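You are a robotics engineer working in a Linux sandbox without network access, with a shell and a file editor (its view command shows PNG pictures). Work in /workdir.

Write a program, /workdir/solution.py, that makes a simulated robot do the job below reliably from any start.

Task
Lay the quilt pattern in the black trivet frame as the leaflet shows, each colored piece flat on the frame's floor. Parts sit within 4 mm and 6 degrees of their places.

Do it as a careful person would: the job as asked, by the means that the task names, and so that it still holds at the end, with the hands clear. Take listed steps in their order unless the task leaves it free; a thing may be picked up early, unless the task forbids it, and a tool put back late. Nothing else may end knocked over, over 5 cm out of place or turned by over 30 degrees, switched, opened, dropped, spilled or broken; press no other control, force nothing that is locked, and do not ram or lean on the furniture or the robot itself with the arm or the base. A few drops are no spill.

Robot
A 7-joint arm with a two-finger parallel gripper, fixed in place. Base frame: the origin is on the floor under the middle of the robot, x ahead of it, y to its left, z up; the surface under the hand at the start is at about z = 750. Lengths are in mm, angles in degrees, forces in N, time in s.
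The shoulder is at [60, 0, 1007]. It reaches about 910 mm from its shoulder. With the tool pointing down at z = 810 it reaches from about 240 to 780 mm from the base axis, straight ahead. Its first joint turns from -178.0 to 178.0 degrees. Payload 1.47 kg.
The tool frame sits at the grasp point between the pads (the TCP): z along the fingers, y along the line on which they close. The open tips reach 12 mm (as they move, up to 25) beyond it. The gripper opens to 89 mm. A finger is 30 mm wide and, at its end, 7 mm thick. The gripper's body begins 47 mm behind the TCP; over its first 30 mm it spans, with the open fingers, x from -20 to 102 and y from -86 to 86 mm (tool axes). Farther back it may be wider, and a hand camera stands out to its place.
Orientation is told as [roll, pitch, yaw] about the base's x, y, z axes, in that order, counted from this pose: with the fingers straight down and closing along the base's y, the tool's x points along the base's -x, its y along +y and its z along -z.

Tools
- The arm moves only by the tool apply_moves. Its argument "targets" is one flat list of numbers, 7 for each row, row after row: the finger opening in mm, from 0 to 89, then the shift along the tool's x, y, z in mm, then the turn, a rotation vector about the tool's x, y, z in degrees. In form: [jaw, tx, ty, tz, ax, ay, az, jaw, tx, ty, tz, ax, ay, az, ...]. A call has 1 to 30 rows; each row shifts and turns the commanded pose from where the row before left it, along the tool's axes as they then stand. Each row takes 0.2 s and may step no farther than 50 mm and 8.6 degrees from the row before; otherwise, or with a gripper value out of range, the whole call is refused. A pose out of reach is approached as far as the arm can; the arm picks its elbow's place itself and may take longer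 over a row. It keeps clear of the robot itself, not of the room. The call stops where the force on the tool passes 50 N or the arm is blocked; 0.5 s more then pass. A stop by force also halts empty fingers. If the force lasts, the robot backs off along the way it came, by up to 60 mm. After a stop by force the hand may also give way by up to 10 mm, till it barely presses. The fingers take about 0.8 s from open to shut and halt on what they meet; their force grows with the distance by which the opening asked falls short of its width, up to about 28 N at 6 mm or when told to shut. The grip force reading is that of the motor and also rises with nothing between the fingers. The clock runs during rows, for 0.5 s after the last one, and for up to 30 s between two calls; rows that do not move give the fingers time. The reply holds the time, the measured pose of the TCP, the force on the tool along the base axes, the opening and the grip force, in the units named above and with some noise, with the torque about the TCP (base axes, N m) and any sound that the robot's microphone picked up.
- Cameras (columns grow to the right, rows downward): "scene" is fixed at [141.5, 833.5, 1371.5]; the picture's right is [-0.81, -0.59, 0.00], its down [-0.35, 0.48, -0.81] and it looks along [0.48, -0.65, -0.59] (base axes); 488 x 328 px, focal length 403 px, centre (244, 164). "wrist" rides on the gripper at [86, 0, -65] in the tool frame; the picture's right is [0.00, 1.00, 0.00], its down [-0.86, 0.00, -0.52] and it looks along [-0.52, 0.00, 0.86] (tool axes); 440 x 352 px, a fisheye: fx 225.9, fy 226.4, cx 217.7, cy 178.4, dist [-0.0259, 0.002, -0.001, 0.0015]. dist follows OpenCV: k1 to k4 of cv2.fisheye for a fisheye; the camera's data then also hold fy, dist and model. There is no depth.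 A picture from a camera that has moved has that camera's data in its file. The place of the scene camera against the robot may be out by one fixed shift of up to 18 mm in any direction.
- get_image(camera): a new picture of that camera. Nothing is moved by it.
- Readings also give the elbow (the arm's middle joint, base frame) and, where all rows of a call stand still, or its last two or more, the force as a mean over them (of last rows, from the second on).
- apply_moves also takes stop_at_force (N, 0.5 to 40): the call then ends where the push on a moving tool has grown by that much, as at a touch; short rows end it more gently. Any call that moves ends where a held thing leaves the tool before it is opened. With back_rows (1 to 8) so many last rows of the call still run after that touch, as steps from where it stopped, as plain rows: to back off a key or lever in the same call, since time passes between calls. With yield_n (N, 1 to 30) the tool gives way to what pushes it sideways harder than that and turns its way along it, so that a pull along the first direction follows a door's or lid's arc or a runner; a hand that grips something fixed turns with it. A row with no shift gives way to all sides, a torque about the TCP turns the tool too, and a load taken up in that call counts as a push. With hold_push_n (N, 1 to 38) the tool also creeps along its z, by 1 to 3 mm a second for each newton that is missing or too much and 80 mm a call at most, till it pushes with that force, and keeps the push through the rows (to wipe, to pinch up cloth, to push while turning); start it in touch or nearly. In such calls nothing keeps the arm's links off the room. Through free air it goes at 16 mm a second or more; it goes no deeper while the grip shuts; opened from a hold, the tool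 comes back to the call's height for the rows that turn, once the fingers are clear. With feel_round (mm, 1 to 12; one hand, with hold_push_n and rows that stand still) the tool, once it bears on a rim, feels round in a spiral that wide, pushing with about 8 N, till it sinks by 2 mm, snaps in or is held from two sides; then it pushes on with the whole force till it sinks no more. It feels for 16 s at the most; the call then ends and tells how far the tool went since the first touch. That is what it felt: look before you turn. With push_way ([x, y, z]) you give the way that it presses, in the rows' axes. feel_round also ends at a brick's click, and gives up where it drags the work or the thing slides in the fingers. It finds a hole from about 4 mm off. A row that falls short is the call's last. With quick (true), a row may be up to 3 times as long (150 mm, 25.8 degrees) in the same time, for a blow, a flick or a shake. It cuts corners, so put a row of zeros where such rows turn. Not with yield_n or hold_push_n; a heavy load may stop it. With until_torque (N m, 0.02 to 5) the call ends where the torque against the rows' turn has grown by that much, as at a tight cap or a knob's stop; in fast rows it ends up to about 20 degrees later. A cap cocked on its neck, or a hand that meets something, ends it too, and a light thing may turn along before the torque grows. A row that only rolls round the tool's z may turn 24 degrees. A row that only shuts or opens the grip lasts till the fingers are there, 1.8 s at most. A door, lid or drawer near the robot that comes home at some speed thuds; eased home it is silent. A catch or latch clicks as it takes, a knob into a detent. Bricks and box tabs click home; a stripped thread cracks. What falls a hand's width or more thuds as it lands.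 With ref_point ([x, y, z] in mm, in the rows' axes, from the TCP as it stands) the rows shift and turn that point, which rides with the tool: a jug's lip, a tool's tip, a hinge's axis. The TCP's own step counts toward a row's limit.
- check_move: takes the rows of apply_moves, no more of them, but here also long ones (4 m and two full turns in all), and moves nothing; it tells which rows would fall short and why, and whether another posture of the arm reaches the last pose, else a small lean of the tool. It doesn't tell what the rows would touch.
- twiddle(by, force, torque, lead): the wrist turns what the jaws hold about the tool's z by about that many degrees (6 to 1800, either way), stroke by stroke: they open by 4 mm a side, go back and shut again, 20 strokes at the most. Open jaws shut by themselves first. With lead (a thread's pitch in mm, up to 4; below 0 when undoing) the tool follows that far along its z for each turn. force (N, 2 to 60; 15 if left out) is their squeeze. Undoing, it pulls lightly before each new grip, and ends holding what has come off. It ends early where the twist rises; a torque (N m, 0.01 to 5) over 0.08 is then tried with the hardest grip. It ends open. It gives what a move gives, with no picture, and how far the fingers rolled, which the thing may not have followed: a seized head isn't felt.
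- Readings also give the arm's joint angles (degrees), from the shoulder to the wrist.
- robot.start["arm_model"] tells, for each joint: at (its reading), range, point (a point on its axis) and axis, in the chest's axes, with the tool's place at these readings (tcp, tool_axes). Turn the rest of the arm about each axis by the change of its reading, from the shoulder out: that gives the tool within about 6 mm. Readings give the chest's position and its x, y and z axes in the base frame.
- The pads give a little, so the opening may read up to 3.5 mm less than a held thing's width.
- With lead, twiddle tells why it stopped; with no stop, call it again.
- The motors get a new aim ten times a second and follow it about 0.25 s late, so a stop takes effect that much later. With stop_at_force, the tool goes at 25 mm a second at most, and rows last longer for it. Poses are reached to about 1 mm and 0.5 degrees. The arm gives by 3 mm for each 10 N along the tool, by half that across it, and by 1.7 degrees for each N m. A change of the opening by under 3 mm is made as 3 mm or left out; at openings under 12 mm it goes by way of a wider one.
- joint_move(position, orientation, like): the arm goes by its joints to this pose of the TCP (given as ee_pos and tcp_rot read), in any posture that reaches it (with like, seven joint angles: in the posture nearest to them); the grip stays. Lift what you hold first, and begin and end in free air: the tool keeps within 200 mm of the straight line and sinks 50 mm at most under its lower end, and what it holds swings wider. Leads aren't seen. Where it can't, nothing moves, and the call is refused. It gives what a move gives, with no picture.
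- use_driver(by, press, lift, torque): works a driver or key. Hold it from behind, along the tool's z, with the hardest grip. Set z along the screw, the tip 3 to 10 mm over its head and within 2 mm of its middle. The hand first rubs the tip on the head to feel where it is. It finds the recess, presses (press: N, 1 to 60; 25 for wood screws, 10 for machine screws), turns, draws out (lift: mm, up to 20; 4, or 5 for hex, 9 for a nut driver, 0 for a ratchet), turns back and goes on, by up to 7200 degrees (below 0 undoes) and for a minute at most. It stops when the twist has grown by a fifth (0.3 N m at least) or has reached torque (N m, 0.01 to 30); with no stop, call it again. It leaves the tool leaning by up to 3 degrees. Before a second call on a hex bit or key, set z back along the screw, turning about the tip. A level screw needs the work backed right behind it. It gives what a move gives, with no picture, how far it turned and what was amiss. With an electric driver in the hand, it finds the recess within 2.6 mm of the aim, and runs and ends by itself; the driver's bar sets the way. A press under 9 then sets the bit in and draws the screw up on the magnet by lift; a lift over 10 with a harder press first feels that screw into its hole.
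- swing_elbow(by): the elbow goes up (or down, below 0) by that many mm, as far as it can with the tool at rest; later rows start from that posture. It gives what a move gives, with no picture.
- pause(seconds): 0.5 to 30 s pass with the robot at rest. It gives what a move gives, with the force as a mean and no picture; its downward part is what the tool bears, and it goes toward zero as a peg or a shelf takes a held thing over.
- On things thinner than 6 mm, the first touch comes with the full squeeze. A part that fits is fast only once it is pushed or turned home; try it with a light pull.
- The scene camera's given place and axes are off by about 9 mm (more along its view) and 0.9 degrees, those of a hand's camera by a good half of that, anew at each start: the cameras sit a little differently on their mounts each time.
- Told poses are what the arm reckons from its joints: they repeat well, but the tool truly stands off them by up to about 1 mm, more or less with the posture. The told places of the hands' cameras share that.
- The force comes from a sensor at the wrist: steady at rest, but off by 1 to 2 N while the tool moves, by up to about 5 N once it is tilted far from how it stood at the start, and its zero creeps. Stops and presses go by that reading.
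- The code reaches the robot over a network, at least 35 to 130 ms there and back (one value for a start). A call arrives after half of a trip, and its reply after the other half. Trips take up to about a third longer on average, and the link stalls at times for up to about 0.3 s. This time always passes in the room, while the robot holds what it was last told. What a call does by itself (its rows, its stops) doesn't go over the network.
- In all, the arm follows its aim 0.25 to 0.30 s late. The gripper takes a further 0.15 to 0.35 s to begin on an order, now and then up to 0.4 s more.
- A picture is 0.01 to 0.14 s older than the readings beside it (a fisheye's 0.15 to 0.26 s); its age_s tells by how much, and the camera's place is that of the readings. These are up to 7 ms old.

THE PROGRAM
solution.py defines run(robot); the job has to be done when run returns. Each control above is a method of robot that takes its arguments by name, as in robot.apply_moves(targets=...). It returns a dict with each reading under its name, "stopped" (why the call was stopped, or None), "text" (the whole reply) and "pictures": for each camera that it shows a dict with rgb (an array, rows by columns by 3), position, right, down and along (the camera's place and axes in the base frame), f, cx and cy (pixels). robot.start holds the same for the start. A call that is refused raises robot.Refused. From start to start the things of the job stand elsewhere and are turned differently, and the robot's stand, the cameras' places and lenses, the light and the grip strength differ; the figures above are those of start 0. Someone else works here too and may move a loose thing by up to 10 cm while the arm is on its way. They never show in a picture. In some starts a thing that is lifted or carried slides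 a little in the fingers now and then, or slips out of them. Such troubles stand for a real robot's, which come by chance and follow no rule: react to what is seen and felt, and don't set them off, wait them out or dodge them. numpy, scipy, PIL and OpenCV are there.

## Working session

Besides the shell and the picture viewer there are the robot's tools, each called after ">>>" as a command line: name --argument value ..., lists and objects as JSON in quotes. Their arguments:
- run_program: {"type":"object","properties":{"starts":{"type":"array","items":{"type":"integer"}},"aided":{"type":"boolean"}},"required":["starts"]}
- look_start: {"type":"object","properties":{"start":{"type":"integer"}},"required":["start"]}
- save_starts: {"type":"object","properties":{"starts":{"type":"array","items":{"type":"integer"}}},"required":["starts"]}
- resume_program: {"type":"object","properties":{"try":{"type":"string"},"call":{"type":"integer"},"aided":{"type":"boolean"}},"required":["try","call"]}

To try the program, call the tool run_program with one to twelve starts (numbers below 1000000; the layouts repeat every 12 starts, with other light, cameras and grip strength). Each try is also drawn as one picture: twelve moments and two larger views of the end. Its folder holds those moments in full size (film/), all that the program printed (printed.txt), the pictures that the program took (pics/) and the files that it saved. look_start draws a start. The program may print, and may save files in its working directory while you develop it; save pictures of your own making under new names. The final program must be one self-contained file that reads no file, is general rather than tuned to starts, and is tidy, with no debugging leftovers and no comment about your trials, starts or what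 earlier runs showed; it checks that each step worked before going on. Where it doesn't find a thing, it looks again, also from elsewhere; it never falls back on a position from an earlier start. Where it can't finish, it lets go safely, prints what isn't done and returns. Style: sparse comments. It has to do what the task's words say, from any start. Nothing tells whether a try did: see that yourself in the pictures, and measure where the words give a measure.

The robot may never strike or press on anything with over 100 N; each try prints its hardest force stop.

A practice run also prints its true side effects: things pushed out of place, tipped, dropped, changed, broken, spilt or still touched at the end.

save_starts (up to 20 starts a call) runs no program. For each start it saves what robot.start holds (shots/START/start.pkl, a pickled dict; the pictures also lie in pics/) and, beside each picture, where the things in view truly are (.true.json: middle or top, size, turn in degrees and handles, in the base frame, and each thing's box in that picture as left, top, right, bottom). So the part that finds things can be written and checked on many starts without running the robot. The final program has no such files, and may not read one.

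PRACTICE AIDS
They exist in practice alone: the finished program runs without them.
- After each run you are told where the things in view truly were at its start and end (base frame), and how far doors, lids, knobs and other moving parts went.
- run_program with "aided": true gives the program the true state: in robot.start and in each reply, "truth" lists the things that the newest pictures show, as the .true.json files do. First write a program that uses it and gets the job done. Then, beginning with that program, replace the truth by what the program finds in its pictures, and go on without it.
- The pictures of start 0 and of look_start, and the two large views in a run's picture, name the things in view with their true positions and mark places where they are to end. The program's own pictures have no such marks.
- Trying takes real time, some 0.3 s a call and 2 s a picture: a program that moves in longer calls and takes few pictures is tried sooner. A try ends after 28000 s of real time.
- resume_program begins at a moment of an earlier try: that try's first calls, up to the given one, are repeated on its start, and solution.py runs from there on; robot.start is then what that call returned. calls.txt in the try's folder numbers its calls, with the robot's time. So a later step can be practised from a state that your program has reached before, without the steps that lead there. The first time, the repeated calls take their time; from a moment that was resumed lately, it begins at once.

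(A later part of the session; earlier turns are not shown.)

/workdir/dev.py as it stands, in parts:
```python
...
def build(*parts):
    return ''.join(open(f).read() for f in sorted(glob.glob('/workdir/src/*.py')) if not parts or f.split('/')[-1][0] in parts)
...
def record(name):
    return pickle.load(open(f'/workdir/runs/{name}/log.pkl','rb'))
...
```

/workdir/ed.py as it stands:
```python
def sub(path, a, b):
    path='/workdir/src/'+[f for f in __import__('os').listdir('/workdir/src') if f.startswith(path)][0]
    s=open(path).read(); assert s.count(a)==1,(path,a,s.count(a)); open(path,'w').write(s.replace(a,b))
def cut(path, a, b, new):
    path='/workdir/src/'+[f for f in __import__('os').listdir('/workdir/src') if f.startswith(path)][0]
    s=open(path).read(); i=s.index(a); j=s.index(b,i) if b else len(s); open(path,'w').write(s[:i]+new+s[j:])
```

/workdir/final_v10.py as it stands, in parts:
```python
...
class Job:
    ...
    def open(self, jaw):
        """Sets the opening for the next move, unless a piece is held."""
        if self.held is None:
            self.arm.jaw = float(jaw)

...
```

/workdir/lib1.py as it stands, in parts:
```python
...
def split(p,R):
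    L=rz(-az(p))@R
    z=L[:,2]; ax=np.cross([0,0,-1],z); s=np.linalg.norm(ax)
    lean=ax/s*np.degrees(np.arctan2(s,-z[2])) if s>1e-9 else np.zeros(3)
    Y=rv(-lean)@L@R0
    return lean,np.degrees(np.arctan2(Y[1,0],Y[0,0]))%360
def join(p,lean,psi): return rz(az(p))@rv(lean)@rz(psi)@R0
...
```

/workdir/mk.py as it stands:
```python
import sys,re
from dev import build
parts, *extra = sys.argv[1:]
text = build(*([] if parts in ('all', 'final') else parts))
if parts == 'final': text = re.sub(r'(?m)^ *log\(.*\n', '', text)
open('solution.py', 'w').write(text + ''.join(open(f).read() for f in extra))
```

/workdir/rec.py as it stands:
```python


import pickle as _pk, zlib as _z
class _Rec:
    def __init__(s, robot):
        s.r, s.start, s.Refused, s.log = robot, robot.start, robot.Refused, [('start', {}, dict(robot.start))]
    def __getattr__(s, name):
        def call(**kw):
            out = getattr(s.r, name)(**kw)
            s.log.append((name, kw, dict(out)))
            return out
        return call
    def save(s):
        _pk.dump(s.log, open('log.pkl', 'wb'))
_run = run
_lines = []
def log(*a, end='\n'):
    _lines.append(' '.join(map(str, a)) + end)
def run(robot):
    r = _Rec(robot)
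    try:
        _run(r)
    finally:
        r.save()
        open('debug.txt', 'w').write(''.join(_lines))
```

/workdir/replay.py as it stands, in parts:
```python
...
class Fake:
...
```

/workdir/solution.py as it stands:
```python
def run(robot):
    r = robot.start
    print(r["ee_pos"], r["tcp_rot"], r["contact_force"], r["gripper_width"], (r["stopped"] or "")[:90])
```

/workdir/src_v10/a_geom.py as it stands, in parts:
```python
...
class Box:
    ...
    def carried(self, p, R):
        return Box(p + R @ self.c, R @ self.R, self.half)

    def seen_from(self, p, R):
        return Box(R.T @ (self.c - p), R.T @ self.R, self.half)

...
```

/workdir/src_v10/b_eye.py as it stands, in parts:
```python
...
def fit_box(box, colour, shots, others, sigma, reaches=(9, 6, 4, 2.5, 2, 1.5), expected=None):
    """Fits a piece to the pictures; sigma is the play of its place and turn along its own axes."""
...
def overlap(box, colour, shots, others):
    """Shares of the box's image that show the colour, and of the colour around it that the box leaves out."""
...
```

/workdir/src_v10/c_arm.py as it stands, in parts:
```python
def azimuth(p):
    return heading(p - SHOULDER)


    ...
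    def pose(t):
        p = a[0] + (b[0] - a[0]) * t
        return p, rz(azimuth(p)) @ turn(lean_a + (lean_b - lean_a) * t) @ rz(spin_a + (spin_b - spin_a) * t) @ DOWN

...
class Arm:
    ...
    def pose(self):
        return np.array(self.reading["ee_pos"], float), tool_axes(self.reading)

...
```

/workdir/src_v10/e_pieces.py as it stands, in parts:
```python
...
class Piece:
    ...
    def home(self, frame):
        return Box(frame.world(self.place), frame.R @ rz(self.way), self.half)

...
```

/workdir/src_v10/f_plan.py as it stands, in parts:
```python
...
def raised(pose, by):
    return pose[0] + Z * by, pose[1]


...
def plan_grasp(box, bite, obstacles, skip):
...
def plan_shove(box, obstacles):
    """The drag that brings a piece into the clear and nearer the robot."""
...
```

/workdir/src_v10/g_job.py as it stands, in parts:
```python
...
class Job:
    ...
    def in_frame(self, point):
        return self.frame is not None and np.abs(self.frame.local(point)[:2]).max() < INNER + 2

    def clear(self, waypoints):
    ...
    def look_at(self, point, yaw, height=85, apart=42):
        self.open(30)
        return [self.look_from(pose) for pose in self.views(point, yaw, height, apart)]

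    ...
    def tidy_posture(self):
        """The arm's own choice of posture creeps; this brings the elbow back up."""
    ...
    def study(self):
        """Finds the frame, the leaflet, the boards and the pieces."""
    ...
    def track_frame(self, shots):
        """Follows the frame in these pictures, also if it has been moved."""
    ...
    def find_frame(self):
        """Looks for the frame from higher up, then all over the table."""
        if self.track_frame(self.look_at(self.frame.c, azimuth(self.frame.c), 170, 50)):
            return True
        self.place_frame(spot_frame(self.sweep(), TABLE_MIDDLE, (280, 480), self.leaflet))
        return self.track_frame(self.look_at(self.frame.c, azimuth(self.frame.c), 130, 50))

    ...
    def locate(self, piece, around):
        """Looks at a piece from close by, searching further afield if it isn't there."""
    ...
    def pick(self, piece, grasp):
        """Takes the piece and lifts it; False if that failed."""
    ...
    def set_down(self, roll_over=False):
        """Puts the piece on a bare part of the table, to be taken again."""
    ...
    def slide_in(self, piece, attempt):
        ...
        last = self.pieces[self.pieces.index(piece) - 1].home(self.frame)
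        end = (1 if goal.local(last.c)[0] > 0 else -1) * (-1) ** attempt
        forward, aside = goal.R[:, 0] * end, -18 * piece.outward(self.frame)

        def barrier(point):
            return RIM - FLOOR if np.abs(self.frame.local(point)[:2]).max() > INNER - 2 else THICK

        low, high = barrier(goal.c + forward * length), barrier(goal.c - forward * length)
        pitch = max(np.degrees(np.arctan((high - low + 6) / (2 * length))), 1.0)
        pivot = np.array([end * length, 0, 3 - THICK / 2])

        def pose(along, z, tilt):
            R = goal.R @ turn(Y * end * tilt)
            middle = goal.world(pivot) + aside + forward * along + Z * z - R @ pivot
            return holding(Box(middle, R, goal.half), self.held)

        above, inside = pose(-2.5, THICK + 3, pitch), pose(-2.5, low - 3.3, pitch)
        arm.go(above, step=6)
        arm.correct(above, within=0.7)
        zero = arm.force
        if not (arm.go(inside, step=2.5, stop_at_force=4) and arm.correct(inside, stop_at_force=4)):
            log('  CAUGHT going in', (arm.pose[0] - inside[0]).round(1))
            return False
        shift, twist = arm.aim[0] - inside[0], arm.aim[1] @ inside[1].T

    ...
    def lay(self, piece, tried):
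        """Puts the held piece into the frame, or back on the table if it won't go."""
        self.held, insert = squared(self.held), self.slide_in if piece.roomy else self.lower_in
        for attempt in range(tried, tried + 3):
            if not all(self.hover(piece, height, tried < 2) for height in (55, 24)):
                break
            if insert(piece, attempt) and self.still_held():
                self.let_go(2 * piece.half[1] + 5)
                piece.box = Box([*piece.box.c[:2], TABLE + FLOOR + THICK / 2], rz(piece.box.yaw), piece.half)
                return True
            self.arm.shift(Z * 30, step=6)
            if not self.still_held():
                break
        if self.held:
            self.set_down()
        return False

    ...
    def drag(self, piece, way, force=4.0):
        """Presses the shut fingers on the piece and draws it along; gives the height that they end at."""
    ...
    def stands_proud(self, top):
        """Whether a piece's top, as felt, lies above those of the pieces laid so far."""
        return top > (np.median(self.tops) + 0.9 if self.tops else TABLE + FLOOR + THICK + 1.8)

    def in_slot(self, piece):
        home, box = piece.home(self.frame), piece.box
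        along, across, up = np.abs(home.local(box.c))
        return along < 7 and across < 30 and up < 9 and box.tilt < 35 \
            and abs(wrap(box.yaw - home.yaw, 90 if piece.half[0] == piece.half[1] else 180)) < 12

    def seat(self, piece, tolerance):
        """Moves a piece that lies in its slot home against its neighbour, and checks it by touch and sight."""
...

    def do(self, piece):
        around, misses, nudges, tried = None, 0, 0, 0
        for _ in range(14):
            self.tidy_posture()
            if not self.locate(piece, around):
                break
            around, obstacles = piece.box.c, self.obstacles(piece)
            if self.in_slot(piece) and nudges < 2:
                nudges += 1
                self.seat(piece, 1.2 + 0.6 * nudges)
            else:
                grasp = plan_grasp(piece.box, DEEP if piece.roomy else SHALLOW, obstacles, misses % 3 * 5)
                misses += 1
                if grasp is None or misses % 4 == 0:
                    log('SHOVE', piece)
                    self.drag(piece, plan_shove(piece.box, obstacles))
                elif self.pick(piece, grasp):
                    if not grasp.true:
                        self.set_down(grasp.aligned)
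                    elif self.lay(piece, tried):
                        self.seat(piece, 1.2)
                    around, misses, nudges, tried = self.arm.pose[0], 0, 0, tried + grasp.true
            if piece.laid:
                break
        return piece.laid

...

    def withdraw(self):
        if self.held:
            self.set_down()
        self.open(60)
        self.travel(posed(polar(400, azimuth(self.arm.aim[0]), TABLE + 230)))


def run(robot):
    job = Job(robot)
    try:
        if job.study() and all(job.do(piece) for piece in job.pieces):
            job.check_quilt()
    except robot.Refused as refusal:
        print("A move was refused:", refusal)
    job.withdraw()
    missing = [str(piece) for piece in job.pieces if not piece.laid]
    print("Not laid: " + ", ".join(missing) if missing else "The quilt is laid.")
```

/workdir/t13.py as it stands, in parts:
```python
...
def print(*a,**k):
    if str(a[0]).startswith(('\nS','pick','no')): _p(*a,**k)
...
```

```bash
cd /workdir && cp final_v10.py solution.py
python3 - <<'E'
import glob,re,collections,numpy as np
Zs=[];
for f in sorted(glob.glob('runs/032*/debug.txt')+glob.glob('runs/026*/debug.txt')+glob.glob('runs/024*/debug.txt')+glob.glob('runs/034*/debug.txt')):
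    cur=None; held=''
    for l in open(f):
        m=re.match(r'pick (\w+ \d+)',l)
        if m: cur=m.group(1)
        if l.startswith('  held'): held=l.strip()[:70]
        m=re.search(r'slid ([\d.-]+) ([\d.-]+) \[([^\]]+)\]',l)
        if m:
            v=list(map(float,m.group(3).split())); Zs.append(v[2])
            if abs(v[2]+0.5)>1.3: print(f[5:17],cur,v,held)
print(len(Zs),np.percentile(Zs,[0,1,5,50,95,99,100]))
E
grep -h "^  held" runs/032*/debug.txt runs/026*/debug.txt | python3 -c "
import sys,re,numpy as np
for l in sys.stdin:
    v=np.array(list(map(float,re.search(r'\[([^\]]+)\]',l).group(1).split())))
    if np.abs(v[:3]).max()>1.5 or np.abs(v[3:]).max()>2.5: print(l.strip()[:80])
" | head -40; grep -n "def fit_box" -A45 src/b_eye.py
```

```text
024_start16/ blue 72 [0.9, -0.2, 2.0] held 0.61 1.00 [ 0.6 -0.2 -0.3  0.1 -1.4 -0. ]
024_start16/ pink 56 [0.9, -0.3, 1.4] held 0.76 1.00 [ 0.1 -0.1  0.  -0.  -0.7 -0.1]
024_start16/ teal 40 [2.2, 0.3, 1.7] held 0.82 1.00 [ 0.1 -0.1 -0.2 -0.  -1.5 -0. ]
024_start19/ orange 136 [0.9, 0.0, 0.9] held 0.87 1.00 [ 0.6 -0.2  0.3  0.   0.1 -0. ]
024_start19/ orange 120 [-0.0, -0.6, 1.0] held 0.87 0.87 [ 0.  -0.1  0.8  0.  -0.2 -0. ]
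024_start19/ cream 88 [0.6, 0.1, 0.9] held 0.77 1.00 [ 0.5 -0.1  0.5  0.  -0.2 -0. ]
024_start19/ pink 72 [1.8, 0.7, 0.9] held 0.85 1.00 [ 0.8 -0.2 -0.1  0.1  0.3 -0.1]
024_start22/ pink 56 [1.5, 0.2, 0.9] held 0.89 0.95 [ 0.2 -0.1  0.1  0.   0.3 -0.1]
024_start23/ orange 136 [0.8, -0.5, 1.8] held 0.82 0.93 [ 0.4  0.1 -0.5  0.   0.7 -0. ]
026_start24/ blue 72 [1.7, -1.1, 2.4] held 0.58 0.98 [ 0.5 -0.  -0.7  0.  -2.1  0.1]
026_start24/ teal 40 [0.7, -0.5, 0.9] held 0.79 0.96 [-0.   0.1  0.5  0.  -0.4  0. ]
026_start28/ blue 72 [0.4, -0.6, 1.0] held 0.75 0.97 [ 0.1 -0.   0.2 -0.  -0.9 -0.1]
026_start34/ pink 56 [1.4, 0.8, 1.0] held 0.82 1.00 [ 0.4 -0.  -0.1 -0.   0.2 -0. ]
026_start34/ teal 40 [1.2, -0.1, 0.9] held 0.85 1.00 [-0.2 -0.  -0.3 -0.   0.3 -0. ]
026_start35/ purple 152 [-0.2, -0.2, 1.7] held 0.81 0.95 [ 0.  -0.1  0.7 -0.   0.3 -0.1]
032_start42/ pink 72 [0.5, -0.2, 1.1] held 0.92 0.85 [-0.1 -0.1 -0.1  0.   0.4 -0.1]
032_start42/ pink 56 [2.4, -0.1, 2.2] held 0.86 0.96 [ 0.1 -0.1 -0.1  0.   0.7  0. ]
032_start43/ cream 88 [0.1, -0.2, 1.8] held 0.89 1.00 [-1.   0.   0.3 -0.  -0.3 -0. ]
032_start43/ blue 88 [1.2, -0.5, 1.3] held 0.86 0.98 [ 0.7  0.  -0.1 -0.1  0.4 -0.1]
032_start43/ blue 72 [0.3, -0.1, 1.9] held 0.79 0.99 [-0.2 -0.  -0.1 -0.   0.1 -0. ]
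032_start43/ pink 56 [1.6, 0.0, 1.4] held 0.80 1.00 [ 0.3  0.   0.1  0.  -0.3  0. ]
032_start44/ green 120 [-2.0, 0.1, 2.2] held 0.88 1.00 [ 0.7 -0.2  0.9  0.   0.4 -0.1]
032_start61/ green 120 [0.8, -0.3, 3.9] held 0.71 0.89 [-0.6 -0.3  0.1  0.1  1.2  0.1]
032_start64/ teal 40 [2.0, -0.0, 0.9] held 0.69 0.98 [ 0.5 -0.2 -0.7 -0.  -0.9 -0.1]
032_start78/ orange 120 [0.6, 0.3, 1.0] held 0.80 1.00 [ 0.3  0.   0.5 -0.  -0.4 -0.1]
032_start83/ purple 136 [0.4, 0.2, 1.5] held 0.81 0.98 [-0.   0.2  0.1 -0.   0.1  0.1]
032_start83/ pink 72 [1.2, -0.8, 1.1] held 0.85 1.00 [ 0.6 -0.   0.1  0.   0.5  0.1]
032_start83/ teal 56 [1.6, 0.1, 1.1] held 0.91 1.00 [0.1 0.1 0.  0.  0.3 0. ]
032_start83/ teal 40 [2.1, -0.6, 0.9] held 0.68 0.76 [ 0.4  0.  -0.5 -0.  -0.7  0. ]
032_start84/ blue 72 [1.3, 0.0, 1.1] held 0.78 0.92 [-0.2 -0.1 -0.4  0.1  0.7  0. ]
032_start84/ pink 56 [1.4, -0.2, 1.2] held 0.67 1.00 [ 0.2 -0.   0.2  0.  -0.1 -0. ]
462 [-0.9   -0.6   -0.3    0.2    0.9    1.939  3.9  ]
268:def fit_box(box, colour, shots, others, sigma, reaches=(9, 6, 4, 2.5, 2, 1.5), expected=None):
269-    """Fits a piece to the pictures; sigma is the play of its place and turn along its own axes."""
270-    expected = expected or box
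271-    others = [o for o in others if o.distance(box.c) < box.half.max() + 40]
272-    for reach in reaches:
273-        marks = [piece_marks(shot, box, colour, others, reach) for shot in shots]
274-        weight = np.concatenate([m.weight for m in marks])
275-        if np.count_nonzero(weight) < 6:
276-            return box, 0.0
277-        step, _ = robust_step(lambda d: np.concatenate([m.misses(box.stepped(d)) for m in marks]),
278-                              weight, box.offset_from(expected), sigma, max(0.8, 0.6 * reach))
279-        box = box.stepped(step)
280-    misses = np.concatenate([m.misses(box) for m in marks])
281-    return box, float(np.mean((weight > 0) * np.exp(-0.5 * (misses / 0.6) ** 2)))
282-
283-
284-def overlap(box, colour, shots, others):
285-    """Shares of the box's image that show the colour, and of the colour around it that the box leaves out."""
286-    hit = area = stray = 0
287-    others = [o for o in others if o.distance(box.c) < box.half.max() + 50]
288-    for shot in shots:
289-        uv = shot.project(box.world(np.vstack([SIGNS, SIGNS * [0, 1, 1]]) * (box.half + 7)))
290-        lo, hi = [np.clip(e, 0, shot.camera.size).astype(int) for e in (uv.min(0), uv.max(0) + 1)]
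291-        where, eye = np.s_[lo[1]:hi[1]:2, lo[0]:hi[0]:2], shot.eye
292-        rays = shot.camera.rays[where].reshape(-1, 3) @ shot.axes.T
293-        ok = (box.grown(7).entry(eye, rays) < np.inf) & shot.camera.lit[where].ravel()
294-        rays, shown = rays[ok], shot.mask(colour)[where].ravel()[ok]
295-        depth = box.grown(-1).entry(eye, rays)
296-        inner, outer = depth < np.inf, box.grown(1.5).entry(eye, rays) == np.inf
297-        for other in [b.grown(1.5) for b in shot.hand] + [o.grown(0.5) for o in others]:
298-            meets = other.entry(eye, rays)
299-            inner &= meets > depth
300-            if other.half.max() < 80:
301-                outer &= meets == np.inf
302-        hit, area, stray = hit + np.sum(inner & shown), area + np.sum(inner), stray + np.sum(outer & shown)
303-    return hit / max(area, 8), stray / max(hit, 1)
```

```bash
cd /workdir && grep -n -B8 -A14 "CAUGHT lowering" runs/032_start61/debug.txt | cut -c1-190; grep -h -B3 -A8 "CAUGHT" runs/032*/debug.txt runs/026*/debug.txt | grep -E "lowered|laid|LOST" | cut -c1-150 | head -40; grep -h lowered runs/032*/debug.txt runs/026*/debug.txt | python3 -c "
import sys,re,numpy as np
print(np.sort([float(re.search(r'\[([^\]]+)\]',l).group(1).split()[2]) for l in sys.stdin]))"
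```

```text
53-  press [ 0.7  0.2 -0.3] [-1.4 -0.2  4.7] way [ 2.  -3.5  0. ] -> [-0.3  0.2 -0.5] [-2.   0.9  5.6]
54-  frame 0.86 [-0.  -0.1] 0.1  laid orange 120 mm piece True score 1.80 along 0.0 across 0.3 twist -0.0 open 0.3 top -0.5 t 299.3
55-   see green 120 mm piece 1.65 (array([659.5, -40.2, 763.2]), 49, 2) [1.65, 1.65]
56-pick green 120 mm piece true True True lean [-1. -2.  0.] 232 jaw 30 fill 1.00 0.00
57-  width 15.5 True 18.1 err [ 0.2 -0.6  0.2] [-0.2, -0.5, 0.0] held [ 0.3 -0.  22.8]
58-  held 0.71 0.89 [-0.6 -0.3  0.1  0.1  1.2  0.1]
59-  frame 0.87 [-0.2  0.4] 0.14  held 0.74 0.90 [-0.4  0.1 -0.7  0.   0.6  0.1]
60-  frame 0.89 [-0.1  0.3] -0.13  slid 1.5 2.5 [ 0.8 -0.3  3.9] [-1.1  0.4  1.1]
61:  CAUGHT lowering
62-  held 0.44 0.90 [ 0.6  0.2  0.2 -0.  -0.8 -0.3]
63-  frame 0.94 [ 0.1 -0. ] 0.05  set down False [357. 268. 780.] [ 0.4 -0.7  2.4] [0.0, -0.3, -0.4] [42.9, 6.8, -0.9, 145.0, -0.2, 26.7, 0.4]
64-   see green 120 mm piece 1.65 (array([357.5, 268.8, 756.4]), 41, 0) [1.65, 1.65]
65-pick green 120 mm piece true True True lean [ 0. -0.  0.] 179 jaw 30 fill 1.00 0.00
66-  width 15.5 True 17.5 err [ 0.7  0.  -0.2] [-0.5, -0.1, 0.0] held [-0.6 -0.  22.4]
67-  held 0.80 0.89 [ 0.1 -0.2 -0.1 -0.   0.1 -0.1]
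68-  frame 0.91 [-0.1 -0.7] -0.05  held 0.73 0.88 [ 0.  0.  0. -0.  0.  0.]
69-  frame 0.90 [-0.1  0.5] 0.02  slid 1.4 2.8 [ 0.4 -0.5  0. ] [ 0.1 -1.   0.3]
70-  push 18.7 of 17.5 [0.1 0.4 0.1] [-0.6, -0.9, -0.3] None
71-  press [ 0.1  0.1 -0.5] [-1.4 -0.4  4.6] way [3.5 2.  0. ] -> [ 0.  -0.6 -0.4] [-3.2 -1.8  5.6]
72-  frame 0.91 [ 0.2 -0.2] -0.05  laid green 120 mm piece True score 1.75 along -0.0 across -0.4 twist 0.1 open -0.3 top -0.4 t 393.5
73-   see green 104 mm piece 1.78 (array([699.9, 322.4, 764.3]), 90, 0) [1.78, 1.78]
74-pick green 104 mm piece true True True lean [ 0.  0. -0.] 245 jaw 30 fill 1.00 0.00
75-  width 15.5 True 18.0 err [ 0.2  0.3 -0. ] [-0.5, -0.1, 0.1] held [17.7 -0.  22.6]
  frame 0.80 [1.1 0.3] -0.07  lowered [0.5 0.2 5.5] [-1.  -0.7  0.2] CAUGHT
  frame 0.81 [-0.4  0.1] -0.04  lowered [0.4 0.1 0.3] [-0.9 -0.7  3. ] 
  frame 0.78 [-0.2 -0.1] 0.09  laid yellow 24 mm piece True score 1.58 along -0.0 across -0.8 twist 1.0 open -0.6 top 0.0 t 1072.7
  frame 0.82 [0.5 0. ] 0.0  lowered [0.7 0.4 5.2] [-0.2  0.2  0.1] CAUGHT
  frame 0.79 [ 0.4 -0. ] -0.04  lowered [ 1.2 -0.1 -0. ] [0.  0.2 3.3] 
  frame 0.80 [-0.8 -0.5] -0.04  laid yellow 24 mm piece True score 1.50 along -0.0 across -0.6 twist 0.9 open -0.4 top -0.3 t 984.6
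  frame 0.83 [-0.1  0.2] 0.02  lowered [ 0.4 -0.2  4.2] [ 0.  -0.2  0.3] CAUGHT
  frame 0.80 [0.3 0.2] -0.02  lowered [ 0.2 -0.4  0.3] [-0.1  0.1  4. ] 
  frame 0.76 [-0.7 -0.2] 0.11  laid red 24 mm piece True score 1.73 along -0.0 across 0.0 twist -0.6 open 0.1 top -0.4 t 1035.9
  frame 0.78 [-0.2  0. ] -0.12  lowered [0.1 0.3 5.2] [0.2 0.5 0.8] CAUGHT
  frame 0.77 [-0.3 -0. ] -0.04  lowered [ 0.2 -0.1  5.2] [-0.4  0.2  0.3] CAUGHT
  frame 0.81 [-0.2  0.2] -0.13  lowered [ 0.2 -0.1  0.5] [-1.8  0.3  5. ] 
  frame 0.75 [-0.5 -0.3] 0.13  laid red 24 mm piece True score 1.71 along -0.0 across 0.0 twist 0.8 open 0.2 top -0.3 t 1249.5Traceback (most recent call last):
  File "<string>", line 3, in <module>
    print(np.sort([float(re.search(r'\[([^\]]+)\]',l).group(1).split()[2]) for l in sys.stdin]))
                         ~~~~~~~~~~~~~~~~~~~~~~~~~~~~~~~~~~~~~~~~~~~~~^^^
IndexError: list index out of range
```

```bash
cd /workdir && cat replay.py dev.py | head -120; diff -r src_v9 src_v10 | grep -v pycache | head -60; sed -n 195,267p src/b_eye.py
```

```text
from dev import *
import sys
class Done(Exception): pass
class Fake:
    class Refused(Exception): pass
    def __init__(s,L): s.L=L;s.k=0;s.start=L[0][2];s.last=s.start
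    def __getattr__(s,name):
        def call(**kw):
            if s.k+1>=len(s.L): raise Done
            if name=='get_image':
                while s.L[s.k+1][0]!='get_image':
                    s.k+=1
                    if s.k+1>=len(s.L): raise Done
                s.k+=1;return s.L[s.k][2]
            if s.L[s.k+1][0]!='get_image': s.k+=1;s.last=s.L[s.k][2]
            return s.last
        return call
if __name__=='__main__':
    exec(build()); log=print
    try: run(Fake(record(sys.argv[1])))
    except Done: print('end of log')
import pickle,glob,numpy as np,cv2
np.set_printoptions(precision=2,suppress=True,linewidth=200)
def build(*parts):
    return ''.join(open(f).read() for f in sorted(glob.glob('/workdir/src/*.py')) if not parts or f.split('/')[-1][0] in parts)
def load(s,run='006'):
    L=pickle.load(open(f'/workdir/runs/{run}_start{s}/log.pkl','rb'))
    out=[];last=None;truth=None
    for t,r in L:
        if t=='truth': truth=r; continue
        if 'ee_pos' in r: last=r
        elif 'pictures' in r and 'wrist' in r['pictures']: out.append((t,r['pictures']['wrist'],last,r.get('truth')))
    return out,truth
def record(name):
    return pickle.load(open(f'/workdir/runs/{name}/log.pkl','rb'))
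def things(r):
    t=r.get('truth') or []
    return t['things'] if isinstance(t,dict) else t
def pictures(L):
    out=[];last=L[0][2]
    for i,(n,kw,r) in enumerate(L):
        if 'ee_pos' in r: last=r
        if n=='get_image' and 'wrist' in r['pictures']: out.append((i,r['pictures']['wrist'],last,things(r)))
    return out
def overlay(shot,boxes,centre,size=60,zoom=5,marks=(),gamma=.8):
    u=np.clip(shot.project(np.array(centre,float)).round().astype(int)-size,0,shot.camera.size-2*size)
    im=(np.clip(shot.rgb[u[1]:u[1]+2*size,u[0]:u[0]+2*size,::-1]/255,0,1)**gamma*255).astype(np.uint8)
    im=cv2.resize(im,None,fx=zoom,fy=zoom,interpolation=cv2.INTER_CUBIC)
    px=lambda uv:np.round(((uv-u+.5)*zoom-.5)*16).astype(np.int32)
    for b in boxes:
        C=b.world(np.array([[x,y,z] for x in (-1,1) for y in (-1,1) for z in (-1,1)])*b.half);e=b.local(shot.eye)
        for i in range(8):
            for k,bit in enumerate((4,2,1)):
                if not i&bit:
                    sg=[1 if i&q else -1 for q in (4,2,1)]
                    if any(sg[a]*e[a]>b.half[a] for a in range(3) if a!=k):
                        cv2.polylines(im,[px(shot.project(np.linspace(C[i],C[i|bit],12)))],False,(255,255,255),1,cv2.LINE_AA,4)
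    for m in marks:
        for uv,w in zip(m.uv,m.weight): cv2.circle(im,tuple(px(uv)),32,(0,255,0) if w>.5 else (0,0,255),-1,cv2.LINE_AA,4)
    return im
def sheet(ims,cols,path='v/a.png'):
    ims=list(ims)+[ims[0]*0]*(-len(ims)%cols)
    cv2.imwrite(path,np.vstack([np.hstack(ims[k:k+cols]) for k in range(0,len(ims),cols)]))
diff -r src_v9/f_plan.py src_v10/f_plan.py
131,132c131,132
< def plan_set_down(held, near, obstacles, jaw, roll_over):
<     """A tool pose that sets the held piece on the table: flat, tipped towards flat, or else as it lay."""
---
> def plan_set_down(held, near, obstacles, jaw, roll_over, most):
>     """A tool pose that sets the held piece on the table as flat as a lean of at most so many degrees allows."""
140c140
<             R = posed(spot, 0, spin)[1] @ turn(unit(np.cross(face, Z)) * min(tilt, 48))
---
>             R = posed(spot, 0, spin)[1] @ turn(unit(np.cross(face, Z)) * min(tilt, most))
diff -r src_v9/g_job.py src_v10/g_job.py
292,293c292,294
<         pose = plan_set_down(self.held, near, self.obstacles(), jaw, roll_over)
<         pose = pose or plan_set_down(self.held, near, [], jaw, False)
---
>         options = [(roll_over, 48), (False, 48), (False, 24), (False, 0)]
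>         pose = next(filter(None, (plan_set_down(self.held, near, obstacles, jaw, *option)
>                                   for obstacles in (self.obstacles(), []) for option in options)))

    def misses(self, box):
        return ((self.shot.project(box.world(self.points)) - self.uv) * self.n).sum(-1)


def robust_step(misses, weight, prior, sigma, scale):
    """One reweighted Gauss-Newton step; `prior` is how far the state is from its expected value."""
    count = len(sigma)
    r = misses(np.zeros(count))
    J = np.stack([(misses(0.02 * e) - r) / 0.02 for e in np.eye(count)], -1)
    d, stiff = np.zeros(count), 1 / np.asarray(sigma, float) ** 2
    for _ in range(5):
        w = weight / (1 + ((r + J @ d) / scale) ** 2) ** 2
        H = (J.T * w) @ J + np.diag(stiff)
        d = -np.linalg.solve(H, J.T @ (w * r) + stiff * prior)
    return d, np.sqrt(np.diag(np.linalg.inv(H)))


def box_edges(box, shot):
    """Points on a box's visible edges: place, direction, outward side, on the outline or not, narrowest face (px)."""
    eye, rows = box.local(shot.eye), []
    for k in range(3):
        a, b = (k + 1) % 3, (k + 2) % 3
        A, B, T = np.eye(3)[[a, b, k]]
        t = np.linspace(-1, 1, int(np.clip(box.half[k] / 2, 4, 16)))[:, None] * (box.half[k] - 2.2)
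        for sa, sb in ((1, 1), (1, -1), (-1, 1), (-1, -1)):
            shows_a, shows_b = sa * eye[a] > box.half[a], sb * eye[b] > box.half[b]
            if shows_a or shows_b:
                da, db = A * sa * box.half[a], B * sb * box.half[b]
                across = [-2 * db if shows_a else -2 * da, -2 * da if shows_b else -2 * db]
                out = A * sa if shows_a and shows_b else A * sa + B * sb
                rest = np.r_[T, out, across[0], across[1], shows_a != shows_b]
                ray = np.abs(eye - da - db)
                normal = unit(A * sa + B * sb if shows_a and shows_b else A * sa * ray[b] + B * sb * ray[a])
                rounded = da + db + 0.9 * normal - (A * sa + B * sb)
                rows.append(np.c_[rounded + t * T, np.tile(rest, (len(t), 1))])
    rows = np.vstack(rows) if rows else np.zeros((0, 16))
    points = box.world(rows[:, :3])
    uv, n = normals(shot, points, rows[:, 3:6] @ box.R.T, rows[:, 6:9] @ box.R.T)
    widths = [np.abs(((shot.project(points + rows[:, k:k + 3] @ box.R.T) - uv) * n).sum(1)) for k in (9, 12)]
    return rows[:, :3], uv, n, rows[:, 15] > 0, np.minimum(*widths)


def unobscured(shot, points, uv, n, others):
    """Edge points that are seen with some room on both sides of the edge."""
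    step = (shot.axes[:, :2] @ n.T).T * (np.linalg.norm(points - shot.eye, axis=1) * 3 / shot.camera.f[0])[:, None]
    points = points + 3 * unit(shot.eye - points)
    seen = shot.sees(np.vstack([points + step, points - step]), others, margin=1.0)
    return seen[:len(uv)] & seen[len(uv):]


def piece_marks(shot, box, colour, others, reach):
    """Beyond a reach of 3 px the outline is sought in the colour labels, within it in the picture's edges."""
    points, uv, n, outline, width = box_edges(box, shot)
    ok = unobscured(shot, box.world(points), uv, n, others) & (outline if reach > 3 else outline | (width > 3))
    points, uv, n, outline, width = points[ok], uv[ok], n[ok], outline[ok], width[ok]
    steps = np.arange(-reach - 2, reach + 2.1, 0.5)
    near = np.exp(-0.5 * (steps[3:-3] / (0.6 * reach)) ** 2)
    if not len(points):
        return Marks(shot, points, uv, n, np.zeros(0))
    if reach > 3:
        inside = cv2.blur(shot.mask(colour).astype(np.float32), (3, 3))
        shift, height = peak(-slope(profiles(inside, uv, n, steps)), steps[3:-3], near)
        weight = (height > 0.12) * 1.0
    else:
        change = slope(profiles(shot.rgb, uv, n, steps))
        grey = change.mean(-1, keepdims=True)
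        strength = np.linalg.norm(grey + 2.0 * (change - grey), axis=-1)
        shift, height = peak(strength, steps[3:-3], near)
        weight = np.clip((height - 3) / 12, 0, 1) * np.where((width > 0.8) & (width < 3), 0.15, 1)
    return Marks(shot, points, uv + n * shift[:, None], n, weight)
```

```bash
cd /workdir && nproc && cat > t35.py <<'E'
from replay import *
exec(build()); lines=[]
def log(*a,end='\n'):
    s=' '.join(map(str,a))
    if 'slid' in s or 'lowered' in s or s.startswith('pick') or 'set down' in s: print(s[:70],flush=True)
old=Job.see_held
def see(self,shot):
    e=self.held.carried(shot.p,shot.R); out=[]
    for dz in (0,2,4,6):
        b=Box(e.c+shot.R[:,2]*dz,e.R,e.half)
        box,edges=fit_box(b,self.piece.colour,[shot],[],(4,.5,1,.5,1.5,.5),(2.5,2,1.5))
        o=box.seen_from(shot.p,shot.R).c-self.held.c
        out.append('%.2f %.1f %.1f'%(edges,o[0],o[2]))
    print('  H',' | '.join(out),flush=True)
    return old(self,shot)
Job.see_held=see
try: run(Fake(record(sys.argv[1])))
except Done: pass
E
mkdir -p v/h; (for s in 61 42 43 44 83 84; do echo $s; done) | OMP_NUM_THREADS=1 timeout 560 xargs -P 6 -I{} sh -c 'python3 t35.py 032_start{} > v/h/{}.txt 2>&1'; wc -l v/h/*; cut -c1-110 v/h/61.txt | head -40
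```

```text
2
   79 v/h/42.txt
   84 v/h/43.txt
   76 v/h/44.txt
   81 v/h/61.txt
   78 v/h/83.txt
   81 v/h/84.txt
  479 total
pick purple 152 mm piece true True True lean [ 1.  2. -0.] 229 jaw 30 
  H 0.85 -0.1 0.1 | 0.72 -0.2 1.7 | 0.60 -0.2 3.2 | 0.51 -0.2 5.3
  H 0.86 -0.0 0.1 | 0.84 -0.1 0.9 | 0.60 -0.2 3.1 | 0.50 -0.5 5.7
  slid 0.7 2.3 [-0.2  0.6 -0.9] [ 0.9 -3.   2.5]
pick purple 136 mm piece true True True lean [ 0.  0. -0.] 109 jaw 30 
  H 0.60 -0.1 0.1 | 0.79 0.3 1.7 | 0.68 0.2 3.6 | 0.57 -0.0 5.5
  H 0.61 0.0 -0.0 | 0.78 0.7 1.0 | 0.61 0.4 3.8 | 0.55 0.1 5.7
  slid 0.6 2.9 [-0.2  0.2 -0.1] [-2.2 -1.   4. ]
pick orange 136 mm piece true True True lean [ 0. -0.  0.] 109 jaw 30 
  H 0.78 0.4 0.3 | 0.83 -0.2 1.6 | 0.67 -0.2 3.4 | 0.57 -0.7 5.6
  H 0.79 0.1 -0.1 | 0.81 -0.5 1.4 | 0.62 -0.6 3.3 | 0.43 1.2 5.4
  slid 0.6 2.9 [-0.3  0.4 -0.1] [ 0.2 -1.1  0.9]
pick orange 120 mm piece true True True lean [-0.  0.  0.] 236 jaw 30 
  H 0.87 0.3 -0.0 | 0.83 -0.1 0.6 | 0.63 0.4 2.9 | 0.36 0.4 5.3
  H 0.90 0.1 -0.1 | 0.85 -0.2 0.4 | 0.62 0.1 2.8 | 0.30 0.3 5.4
  slid 1.4 2.8 [0.3 1.  0.3] [0.8 0.  0.5]
pick green 120 mm piece true True True lean [-1. -2.  0.] 232 jaw 30 f
  H 0.71 -0.6 -0.1 | 0.67 -1.3 2.3 | 0.48 0.1 3.8 | 0.45 0.1 5.4
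  H 0.74 -0.4 0.7 | 0.77 -0.7 1.4 | 0.55 1.2 3.5 | 0.46 0.8 5.2
  slid 1.5 2.5 [ 0.8 -0.3  3.9] [-1.1  0.4  1.1]
  H 0.44 0.6 -0.2 | 0.47 0.7 1.7 | 0.43 0.6 3.5 | 0.22 0.1 5.9
  set down False [357. 268. 780.] [ 0.4 -0.7  2.4] [0.0, -0.3, -0.4] [
pick green 120 mm piece true True True lean [ 0. -0.  0.] 179 jaw 30 f
  H 0.80 0.1 0.1 | 0.80 -0.9 2.1 | 0.71 -1.2 3.9 | 0.44 0.1 5.9
  H 0.73 0.0 -0.0 | 0.78 -1.0 1.8 | 0.50 0.9 4.0 | 0.44 1.0 5.6
  slid 1.4 2.8 [ 0.4 -0.5  0. ] [ 0.1 -1.   0.3]
pick green 104 mm piece true True True lean [ 0.  0. -0.] 245 jaw 30 f
  H 0.81 0.3 0.2 | 0.80 0.1 0.8 | 0.68 -0.4 3.9 | 0.63 -0.5 5.3
  H 0.83 0.0 -0.1 | 0.81 -0.2 0.5 | 0.64 -0.8 3.8 | 0.44 0.9 5.4
  slid 2.3 2.6 [ 1.  -0.3 -0.1] [-1.1 -0.4  0.6]
pick cream 104 mm piece true True True lean [ 0.  0. -0.] 233 jaw 30 f
  H 0.85 0.1 -0.2 | 0.79 -0.3 0.4 | 0.50 0.2 3.9 | 0.43 0.2 5.6
  H 0.83 -0.0 0.0 | 0.76 -0.8 1.1 | 0.47 -0.2 3.7 | 0.45 -1.4 5.6
  slid 1.5 2.4 [ 0.7 -0.1  0.2] [ 0.2 -0.9  0.9]
pick cream 88 mm piece true True True lean [ 0.  0. -0.] 236 jaw 30 fi
  H 0.81 0.7 -0.1 | 0.79 -0.3 1.9 | 0.75 -0.5 3.8 | 0.64 -0.8 5.1
  H 0.85 -0.1 0.1 | 0.84 -0.3 0.6 | 0.58 0.1 3.4 | 0.50 0.5 5.4
  slid 2.1 3.6 [ 0.7 -0.6  0.4] [1.  0.5 0.6]
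pick blue 88 mm piece true True True lean [-0. -0.  0.] 215 jaw 30 fil
  H 0.90 0.1 0.3 | 0.88 -0.4 1.0 | 0.36 0.2 4.0 | 0.31 -0.6 5.7
```

```bash
cd /workdir && python3 - <<'E'
from ed import *
sub('g', "(high - low + 6) / (2 * length)", "(high - low + 8) / (2 * length)")
sub('g', "pose(-2.5, THICK + 3, pitch), pose(-2.5, low - 3.3, pitch)", "pose(-2.5, THICK + 4, pitch), pose(-2.5, low - 3.3, pitch)")
sub('g', "for attempt in range(tried, tried + 3):", "for attempt in range(tried, tried + (1 if piece.roomy else 3)):")
cut('g', "    def do(self, piece):", "    def withdraw(self):", '''    def lies_flat(self, piece, play=0.0):
        """Presses on a laid piece, harder if it stands proud."""
        return any(not self.stands_proud(self.drag(piece, np.zeros(3), force) - play) for force in (4, 12))

    def fetch(self, piece, misses):
        """Lifts a piece and gives the grasp; where there is none, or they keep failing, moves it into the clear."""
        obstacles = self.obstacles(piece)
        grasp = plan_grasp(piece.box, DEEP if piece.roomy else SHALLOW, obstacles, misses % 3 * 5)
        if grasp is None or misses % 4 == 3:
            log('SHOVE', piece)
            self.drag(piece, plan_shove(piece.box, obstacles))
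            return None
        return grasp if self.pick(piece, grasp) else None

    def do(self, piece):
        """Lays a piece; after a hitch, feels whether that has tipped one of those laid just before it."""
        around, misses, nudges, tried = None, 0, 0, 0
        for _ in range(14):
            self.tidy_posture()
            if not self.locate(piece, around):
                break
            around = piece.box.c
            if self.in_slot(piece) and nudges < 2:
                nudges += 1
                self.seat(piece, 1.2 + 0.6 * nudges)
            else:
                grasp, misses = self.fetch(piece, misses), misses + 1
                if grasp:
                    if not grasp.true:
                        self.set_down(grasp.aligned)
                    elif self.lay(piece, tried):
                        self.seat(piece, 1.2)
                    around, misses, nudges, tried = self.arm.pose[0], 0, 0, tried + grasp.true
            if piece.laid:
                break
        if piece.roomy and (tried > 1 or nudges):
            for other in self.pieces[:self.pieces.index(piece)][-4:]:
                other.laid = self.lies_flat(other, play=1.0)
                log('  FEEL', other, other.laid)

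    def take_out(self, piece):
        """Puts a piece that lies in the frame back on the table."""
        piece.laid, around = False, None
        log('TAKE OUT', piece)
        for misses in range(7):
            if not (self.locate(piece, around) and self.in_frame(piece.box.c)):
                break
            around = piece.box.c
            if self.fetch(piece, misses):
                self.set_down()
                break

    def lay_all(self):
        """Lays the pieces in order; before a tipped one is laid anew, those after it come out."""
        for _ in range(len(self.pieces) + 12):
            left = list(itertools.dropwhile(lambda piece: piece.laid, self.pieces))
            if not left:
                return True
            for piece in reversed(left[1:]):
                if piece.box and self.in_frame(piece.box.c):
                    self.take_out(piece)
            self.do(left[0])
            if left[0] is next((piece for piece in self.pieces if not piece.laid), None):
                break
        return False

    def check_quilt(self):
        """Presses each piece down once more, since later ones may have tipped it, and looks at the whole."""
        for piece in self.pieces:
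            piece.box = piece.home(self.frame)
        for piece in reversed(self.pieces):
            piece.laid = self.lies_flat(piece)
        shots = self.look_at(self.frame.c, azimuth(self.frame.c), 140, 45)
        if self.track_frame(shots) or self.find_frame():
            for piece in self.pieces:
                filled = overlap(piece.home(self.frame), piece.colour, shots, self.obstacles(piece))[0]
                log('  check', piece, piece.laid, '%.2f' % filled)
                piece.laid = piece.laid and filled > 0.4

''')
sub('g', "if job.study() and all(job.do(piece) for piece in job.pieces):", "if job.study() and job.lay_all():")
E
sed -n '/^def fit_frame/,/^def [a-z_]*(/p' src/d_find.py | head -60; grep -n "^class Shot" -A32 src/b_eye.py; grep -n "^class Camera" -A40 src/b_eye.py
```

```text
def fit_frame(frame, shots, laid=(), others=(), calibrate=False, reaches=(9, 5, 2.5, 2, 1.5)):
    """Fits the frame, and if asked the camera's mount; also gives the worst picture's share of edges met."""
    camera = shots[0].camera
    play = [6, 6, 6, 0.7, 0.7, 0.7] if calibrate else []
    for reach in reaches:
        marks = [quilt_marks(shot, frame, laid, list(others), reach) for shot in shots]
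        weight, error = np.concatenate([m.weight for m in marks]), camera.error
        if np.count_nonzero(weight) < 20:
            return frame, 0.0

        def misses(d):
            camera.error = error + d[3:] if calibrate else error
            moved = frame_at(frame.c[:2] + d[:2], frame.yaw + d[2])
            return np.concatenate([m.misses(moved) for m in marks])

        prior = np.r_[0, 0, 0, error[:len(play)]]
        d, spread = robust_step(misses, weight, prior, [10, 10, 5] + play, 0.3 + 0.3 * reach)
        misses(d)
        frame = frame_at(frame.c[:2] + d[:2], frame.yaw + d[2])
    shares = [np.mean((np.abs(m.misses(frame)) < 1) & (m.weight > 0)) for m in marks if len(m.weight) > 15]
    return frame, min(shares, default=0.0) * (spread[:2].max() < 1.0)


TABLE_MIDDLE, TABLE_EXTENT = (600, 90), (350, 580)


def find_boards(shots):
96:class Shot:
97-    """One picture of the hand camera with the pose that it was taken from."""
98-
99-    def __init__(self, camera, picture, reading):
100-        self.camera = camera
101-        self.rgb = picture["rgb"].astype(np.float32)
102-        self.p = np.array(reading["ee_pos"], float)
103-        self.R = picture_axes(picture) @ camera.axes.T
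104-        self.jaw = reading["gripper_width"]
105-        self.hand = [b.carried(self.p, self.R) for b in hand_boxes(self.jaw)]
106-        self.grey = self.rgb.mean(2)
107-        self.masked_for = self.free = None
108-        smooth = cv2.GaussianBlur(self.rgb, (0, 0), 0.8) + 0.5
109-        labels, self.light = classify(smooth, table_colour(self, smooth))
110-        self.labels = np.where(camera.lit, labels, -1).astype(np.int8)
111-
112-    def mask(self, colour):
113-        return self.labels == COLOURS.index(colour)
114-
115-    @property
116-    def eye(self):
117-        return self.p + self.R @ (self.camera.at + self.camera.error[:3])
118-
119-    @property
120-    def axes(self):
121-        return self.R @ self.camera.axes @ turn(self.camera.error[3:])
122-
123-    @property
124-    def unmasked(self):
125-        """Every third pixel's freedom from the hand and the lens's rim."""
126-        if self.masked_for is not self.camera.error:
127-            rays = self.camera.rays[1::3, 1::3]
128-            free = self.sees(self.eye + rays.reshape(-1, 3) @ self.axes.T * 400)
10:class Camera:
11-    """The fisheye on the hand; `error` corrects its stated mount (mm, degrees)."""
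12-
13-    def __init__(self, start):
14-        picture, R = start["pictures"]["wrist"], tool_axes(start)
15-        self.at = R.T @ (np.array(picture["position"]) - start["ee_pos"])
16-        self.axes = R.T @ picture_axes(picture)
17-        self.error, self.whites = np.zeros(6), []
18-        self.f = np.array([picture["f"], picture["fy"]])
19-        self.middle = np.array([picture["cx"], picture["cy"]])
20-        self.dist = np.array(picture["dist"], float)
21-        self.size = np.array(picture["rgb"].shape[1::-1])
22-        pixels = np.stack(np.meshgrid(*map(np.arange, self.size)), -1)
23-        xy = (pixels - self.middle) / self.f
24-        r = np.maximum(np.linalg.norm(xy, axis=-1), 1e-9)
25-        angles = np.linspace(0, 1.4, 300)
26-        theta = np.interp(r, self.bend(angles), angles)
27-        self.rays = np.dstack([xy * (np.sin(theta) / r)[..., None], np.cos(theta)])
28-        self.lit = np.linalg.norm(pixels - self.size / 2, axis=-1) < 0.535 * self.size[0]
29-
30-    def bend(self, theta):
31-        return theta * np.polyval([*self.dist[::-1], 1], theta ** 2)
32-
33-    def pixels(self, q):
34-        r = np.maximum(np.hypot(q[..., 0], q[..., 1]), 1e-9)
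35-        theta = np.minimum(np.arctan2(r, q[..., 2]), 1.4)
36-        return q[..., :2] * (self.bend(theta) / r)[..., None] * self.f + self.middle
37-
38-
39-# Per colour: (hue, saturation) from a lit top to a shaded side, spread, and brightness against the table's.
40-PALETTE = {
41-    "purple": ((-62, 0.09), (-57, 0.24), 0.020, (0.0, 1.4)),
42-    "orange": ((54, 0.20), (56, 0.43), 0.020, (0.15, 2.0)),
43-    "green": ((155, 0.075), (136, 0.26), 0.022, (0.0, 1.4)),
44-    "cream": ((73, 0.058), (68, 0.12), 0.012, (0.3, 3.0)),
45-    "blue": ((-108, 0.11), (-104, 0.33), 0.020, (0.0, 1.4)),
46-    "pink": ((20, 0.08), (30, 0.175), 0.014, (0.3, 3.0)),
47-    "teal": ((-146, 0.08), (-149, 0.27), 0.020, (0.0, 1.4)),
48-    "yellow": ((77, 0.17), (74, 0.39), 0.022, (0.15, 2.4)),
49-    "red": ((32, 0.195), (35, 0.58), 0.020, (0.0, 1.2)),
50-    "board": ((46, 0.06), (48, 0.15), 0.014, (0.0, 0.8)),
```

```bash
cd /workdir && cat > x10.py <<'E'


def run(robot, N=4):
    job = Job(robot)
    job.arm.go(raised(job.arm.aim, 80))
    stock = job.take_stock
    def take_stock(shots, wanted=None):
        if not job.tops:
            for p in job.pieces[:N]:
                p.box, p.laid = p.home(job.frame), True
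            job.tops = [job.drag(job.pieces[0], np.zeros(3))]
        stock(shots, wanted)
    job.take_stock = take_stock
    job.study()
    for other in job.pieces[:N][-4:]:
        other.laid = job.lies_flat(other, play=1.0)
        log('  FEEL', other, other.laid)
    job.pieces_all = job.pieces
    do = job.do
    class Enough(Exception): pass
    def limited(piece):
        if job.pieces.index(piece) > N: raise Enough
        do(piece)
    job.do = limited
    try: job.lay_all()
    except Enough: pass
    job.withdraw()
    print([p.laid for p in job.pieces])
E
python3 mk.py all x10.py rec.py && python3 -c "import ast;ast.parse(open('solution.py').read())"
```

```text
(no output)
```

>>> resume_program --try "041_start117" --call 272

```text
start 117: the program crashed; ended at 760 s after 261 calls; force stops 0; side effects: none; picture: runs/048_start117/film.png
truly, at the start (base frame, mm): trivet frame middle [622.0, 83.0, 756.0], turned -170.0 degrees; square inlay block middle [708.0, -238.0, 764.0], turned -164.0 degrees; short inlay log middle [517.0, 235.0, 763.0], turned -53.0 degrees; long inlay log middle [655.0, -142.0, 764.0], turned -19.0 degrees; short inlay log middle [545.0, 332.0, 764.0], turned -25.0 degrees; long inlay log middle [617.0, 483.0, 761.0], turned 109.0 degrees; short inlay log middle [539.0, -178.0, 764.0], turned -103.0 degrees; long inlay log middle [648.0, 266.0, 764.0], turned -94.0 degrees; short inlay log middle [693.0, 283.0, 764.0], turned 91.0 degrees; long inlay log middle [699.0, -286.0, 764.0], turned 12.0 degrees; short inlay log middle [524.0, 380.0, 764.0], turned 6.0 degrees; long inlay log middle [655.0, 387.0, 764.0], turned -94.0 degrees; short inlay log middle [747.0, 283.0, 764.0], turned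 -94.0 degrees; long inlay log middle [761.0, -114.0, 764.0], turned 97.0 degrees; short inlay log middle [601.0, 300.0, 764.0], turned -94.0 degrees; long inlay log middle [567.0, -349.0, 762.0], turned -166.0 degrees
truly, at the end (base frame, mm): trivet frame middle [622.0, 83.0, 756.0], turned -170.0 degrees; square inlay block middle [708.0, -238.0, 764.0], turned -164.0 degrees; short inlay log middle [517.0, 235.0, 763.0], turned -53.0 degrees; long inlay log middle [655.0, -142.0, 764.0], turned -19.0 degrees; short inlay log middle [545.0, 332.0, 764.0], turned -25.0 degrees; short inlay log middle [539.0, -178.0, 764.0], turned -103.0 degrees; long inlay log middle [648.0, 265.0, 764.0], turned -94.0 degrees; short inlay log middle [693.0, 283.0, 764.0], turned 91.0 degrees; long inlay log middle [699.0, -286.0, 764.0], turned 12.0 degrees; short inlay log middle [524.0, 380.0, 764.0], turned 6.0 degrees; long inlay log middle [655.0, 387.0, 764.0], turned -94.0 degrees; short inlay log middle [747.0, 283.0, 764.0], turned -94.0 degrees; long inlay log middle [761.0, -114.0, 764.0], turned 97.0 degrees; short inlay log middle [635.0, 16.0, 762.0], turned -170.0 degrees; long inlay log middle [556.0, 64.0, 765.0], turned 98.0 degrees; short inlay log middle [602.0, 149.0, 762.0], turned 10.0 degrees
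Traceback (most recent call last):
  File "solution.py", line 1698, in run
    _run(r)
    ~~~~^^^
  File "solution.py", line 1664, in run
    other.laid = job.lies_flat(other, play=1.0)
                 ~~~~~~~~~~~~~^^^^^^^^^^^^^^^^^
  File "solution.py", line 1555, in lies_flat
    return any(not self.stands_proud(self.drag(piece, np.zeros(3), force) - play) for force in (4, 12))
  File "solution.py", line 1555, in <genexpr>
    return any(not self.stands_proud(self.drag(piece, np.zeros(3), force) - play) for force in (4, 12))
                                     ~~~~~~~~~^^^^^^^^^^^^^^^^^^^^^^^^^^^
  File "solution.py", line 1502, in drag
    arm, pose = self.arm, plan_press(piece.box, way, self.obstacles(piece))
                          ~~~~~~~~~~^^^^^^^^^^^^^^^^^^^^^^^^^^^^^^^^^^^^^^^
  File "solution.py", line 1039, in plan_press
    nearest = np.sign(box.local(SHOULDER)) * (box.half - 4)
                      ^^^^^^^^^
AttributeError: 'NoneType' object has no attribute 'local'
```

```bash
cd /workdir && cut -c1-160 runs/048_start117/debug.txt | head -20; diff -r src_v10 src | grep -v pycache | wc -l; head -c 300 solution.py
```

```text
calibrated 0.31353135313531355 [ 3.33 -2.38  3.01 -0.1   0.07 -0.4 ] [622.4  82.4 750. ] -79.5
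calibrated 0.2985507246376812 [ 3.16 -2.22  2.85 -0.01 -0.01 -0.13] [622.4  82.3 750. ] -79.8
calibrated 0.3289036544850498 [ 3.24 -2.56  2.71 -0.    0.08 -0.32] [622.4  82.4 750. ] -79.6
calibrated 0.2441860465116279 [ 3.27 -2.64  2.83 -0.03  0.11 -0.19] [622.4  82.5 750. ] -79.7
calibrated 0.3466666666666667 [ 3.12 -2.39  2.66  0.03  0.06 -0.33] [622.4  82.5 750. ] -79.6
calibrated 0.3218390804597701 [ 3.16 -2.31  2.59  0.    0.02 -0.15] [622.3  82.3 750. ] -79.8
calibrated 0.31353135313531355 [ 3.22 -2.89  2.55 -0.02  0.17 -0.23] [622.5  82.6 750. ] -79.6
calibrated 0.2871287128712871 [ 3.73 -2.26  2.96 -0.21 -0.03 -0.12] [622.4  82.5 750. ] -79.8
85
"""Lays the log cabin quilt pattern in the trivet frame, in the leaflet's order."""
import functools
import itertools

import cv2
import numpy as np
from scipy.spatial.transform import Rotation

X, Y, Z = np.eye(3)
DOWN = np.diag([-1.0, 1.0, -1.0])
SHOULDER = np.array([60.0, 0.0, 1007.0])
```

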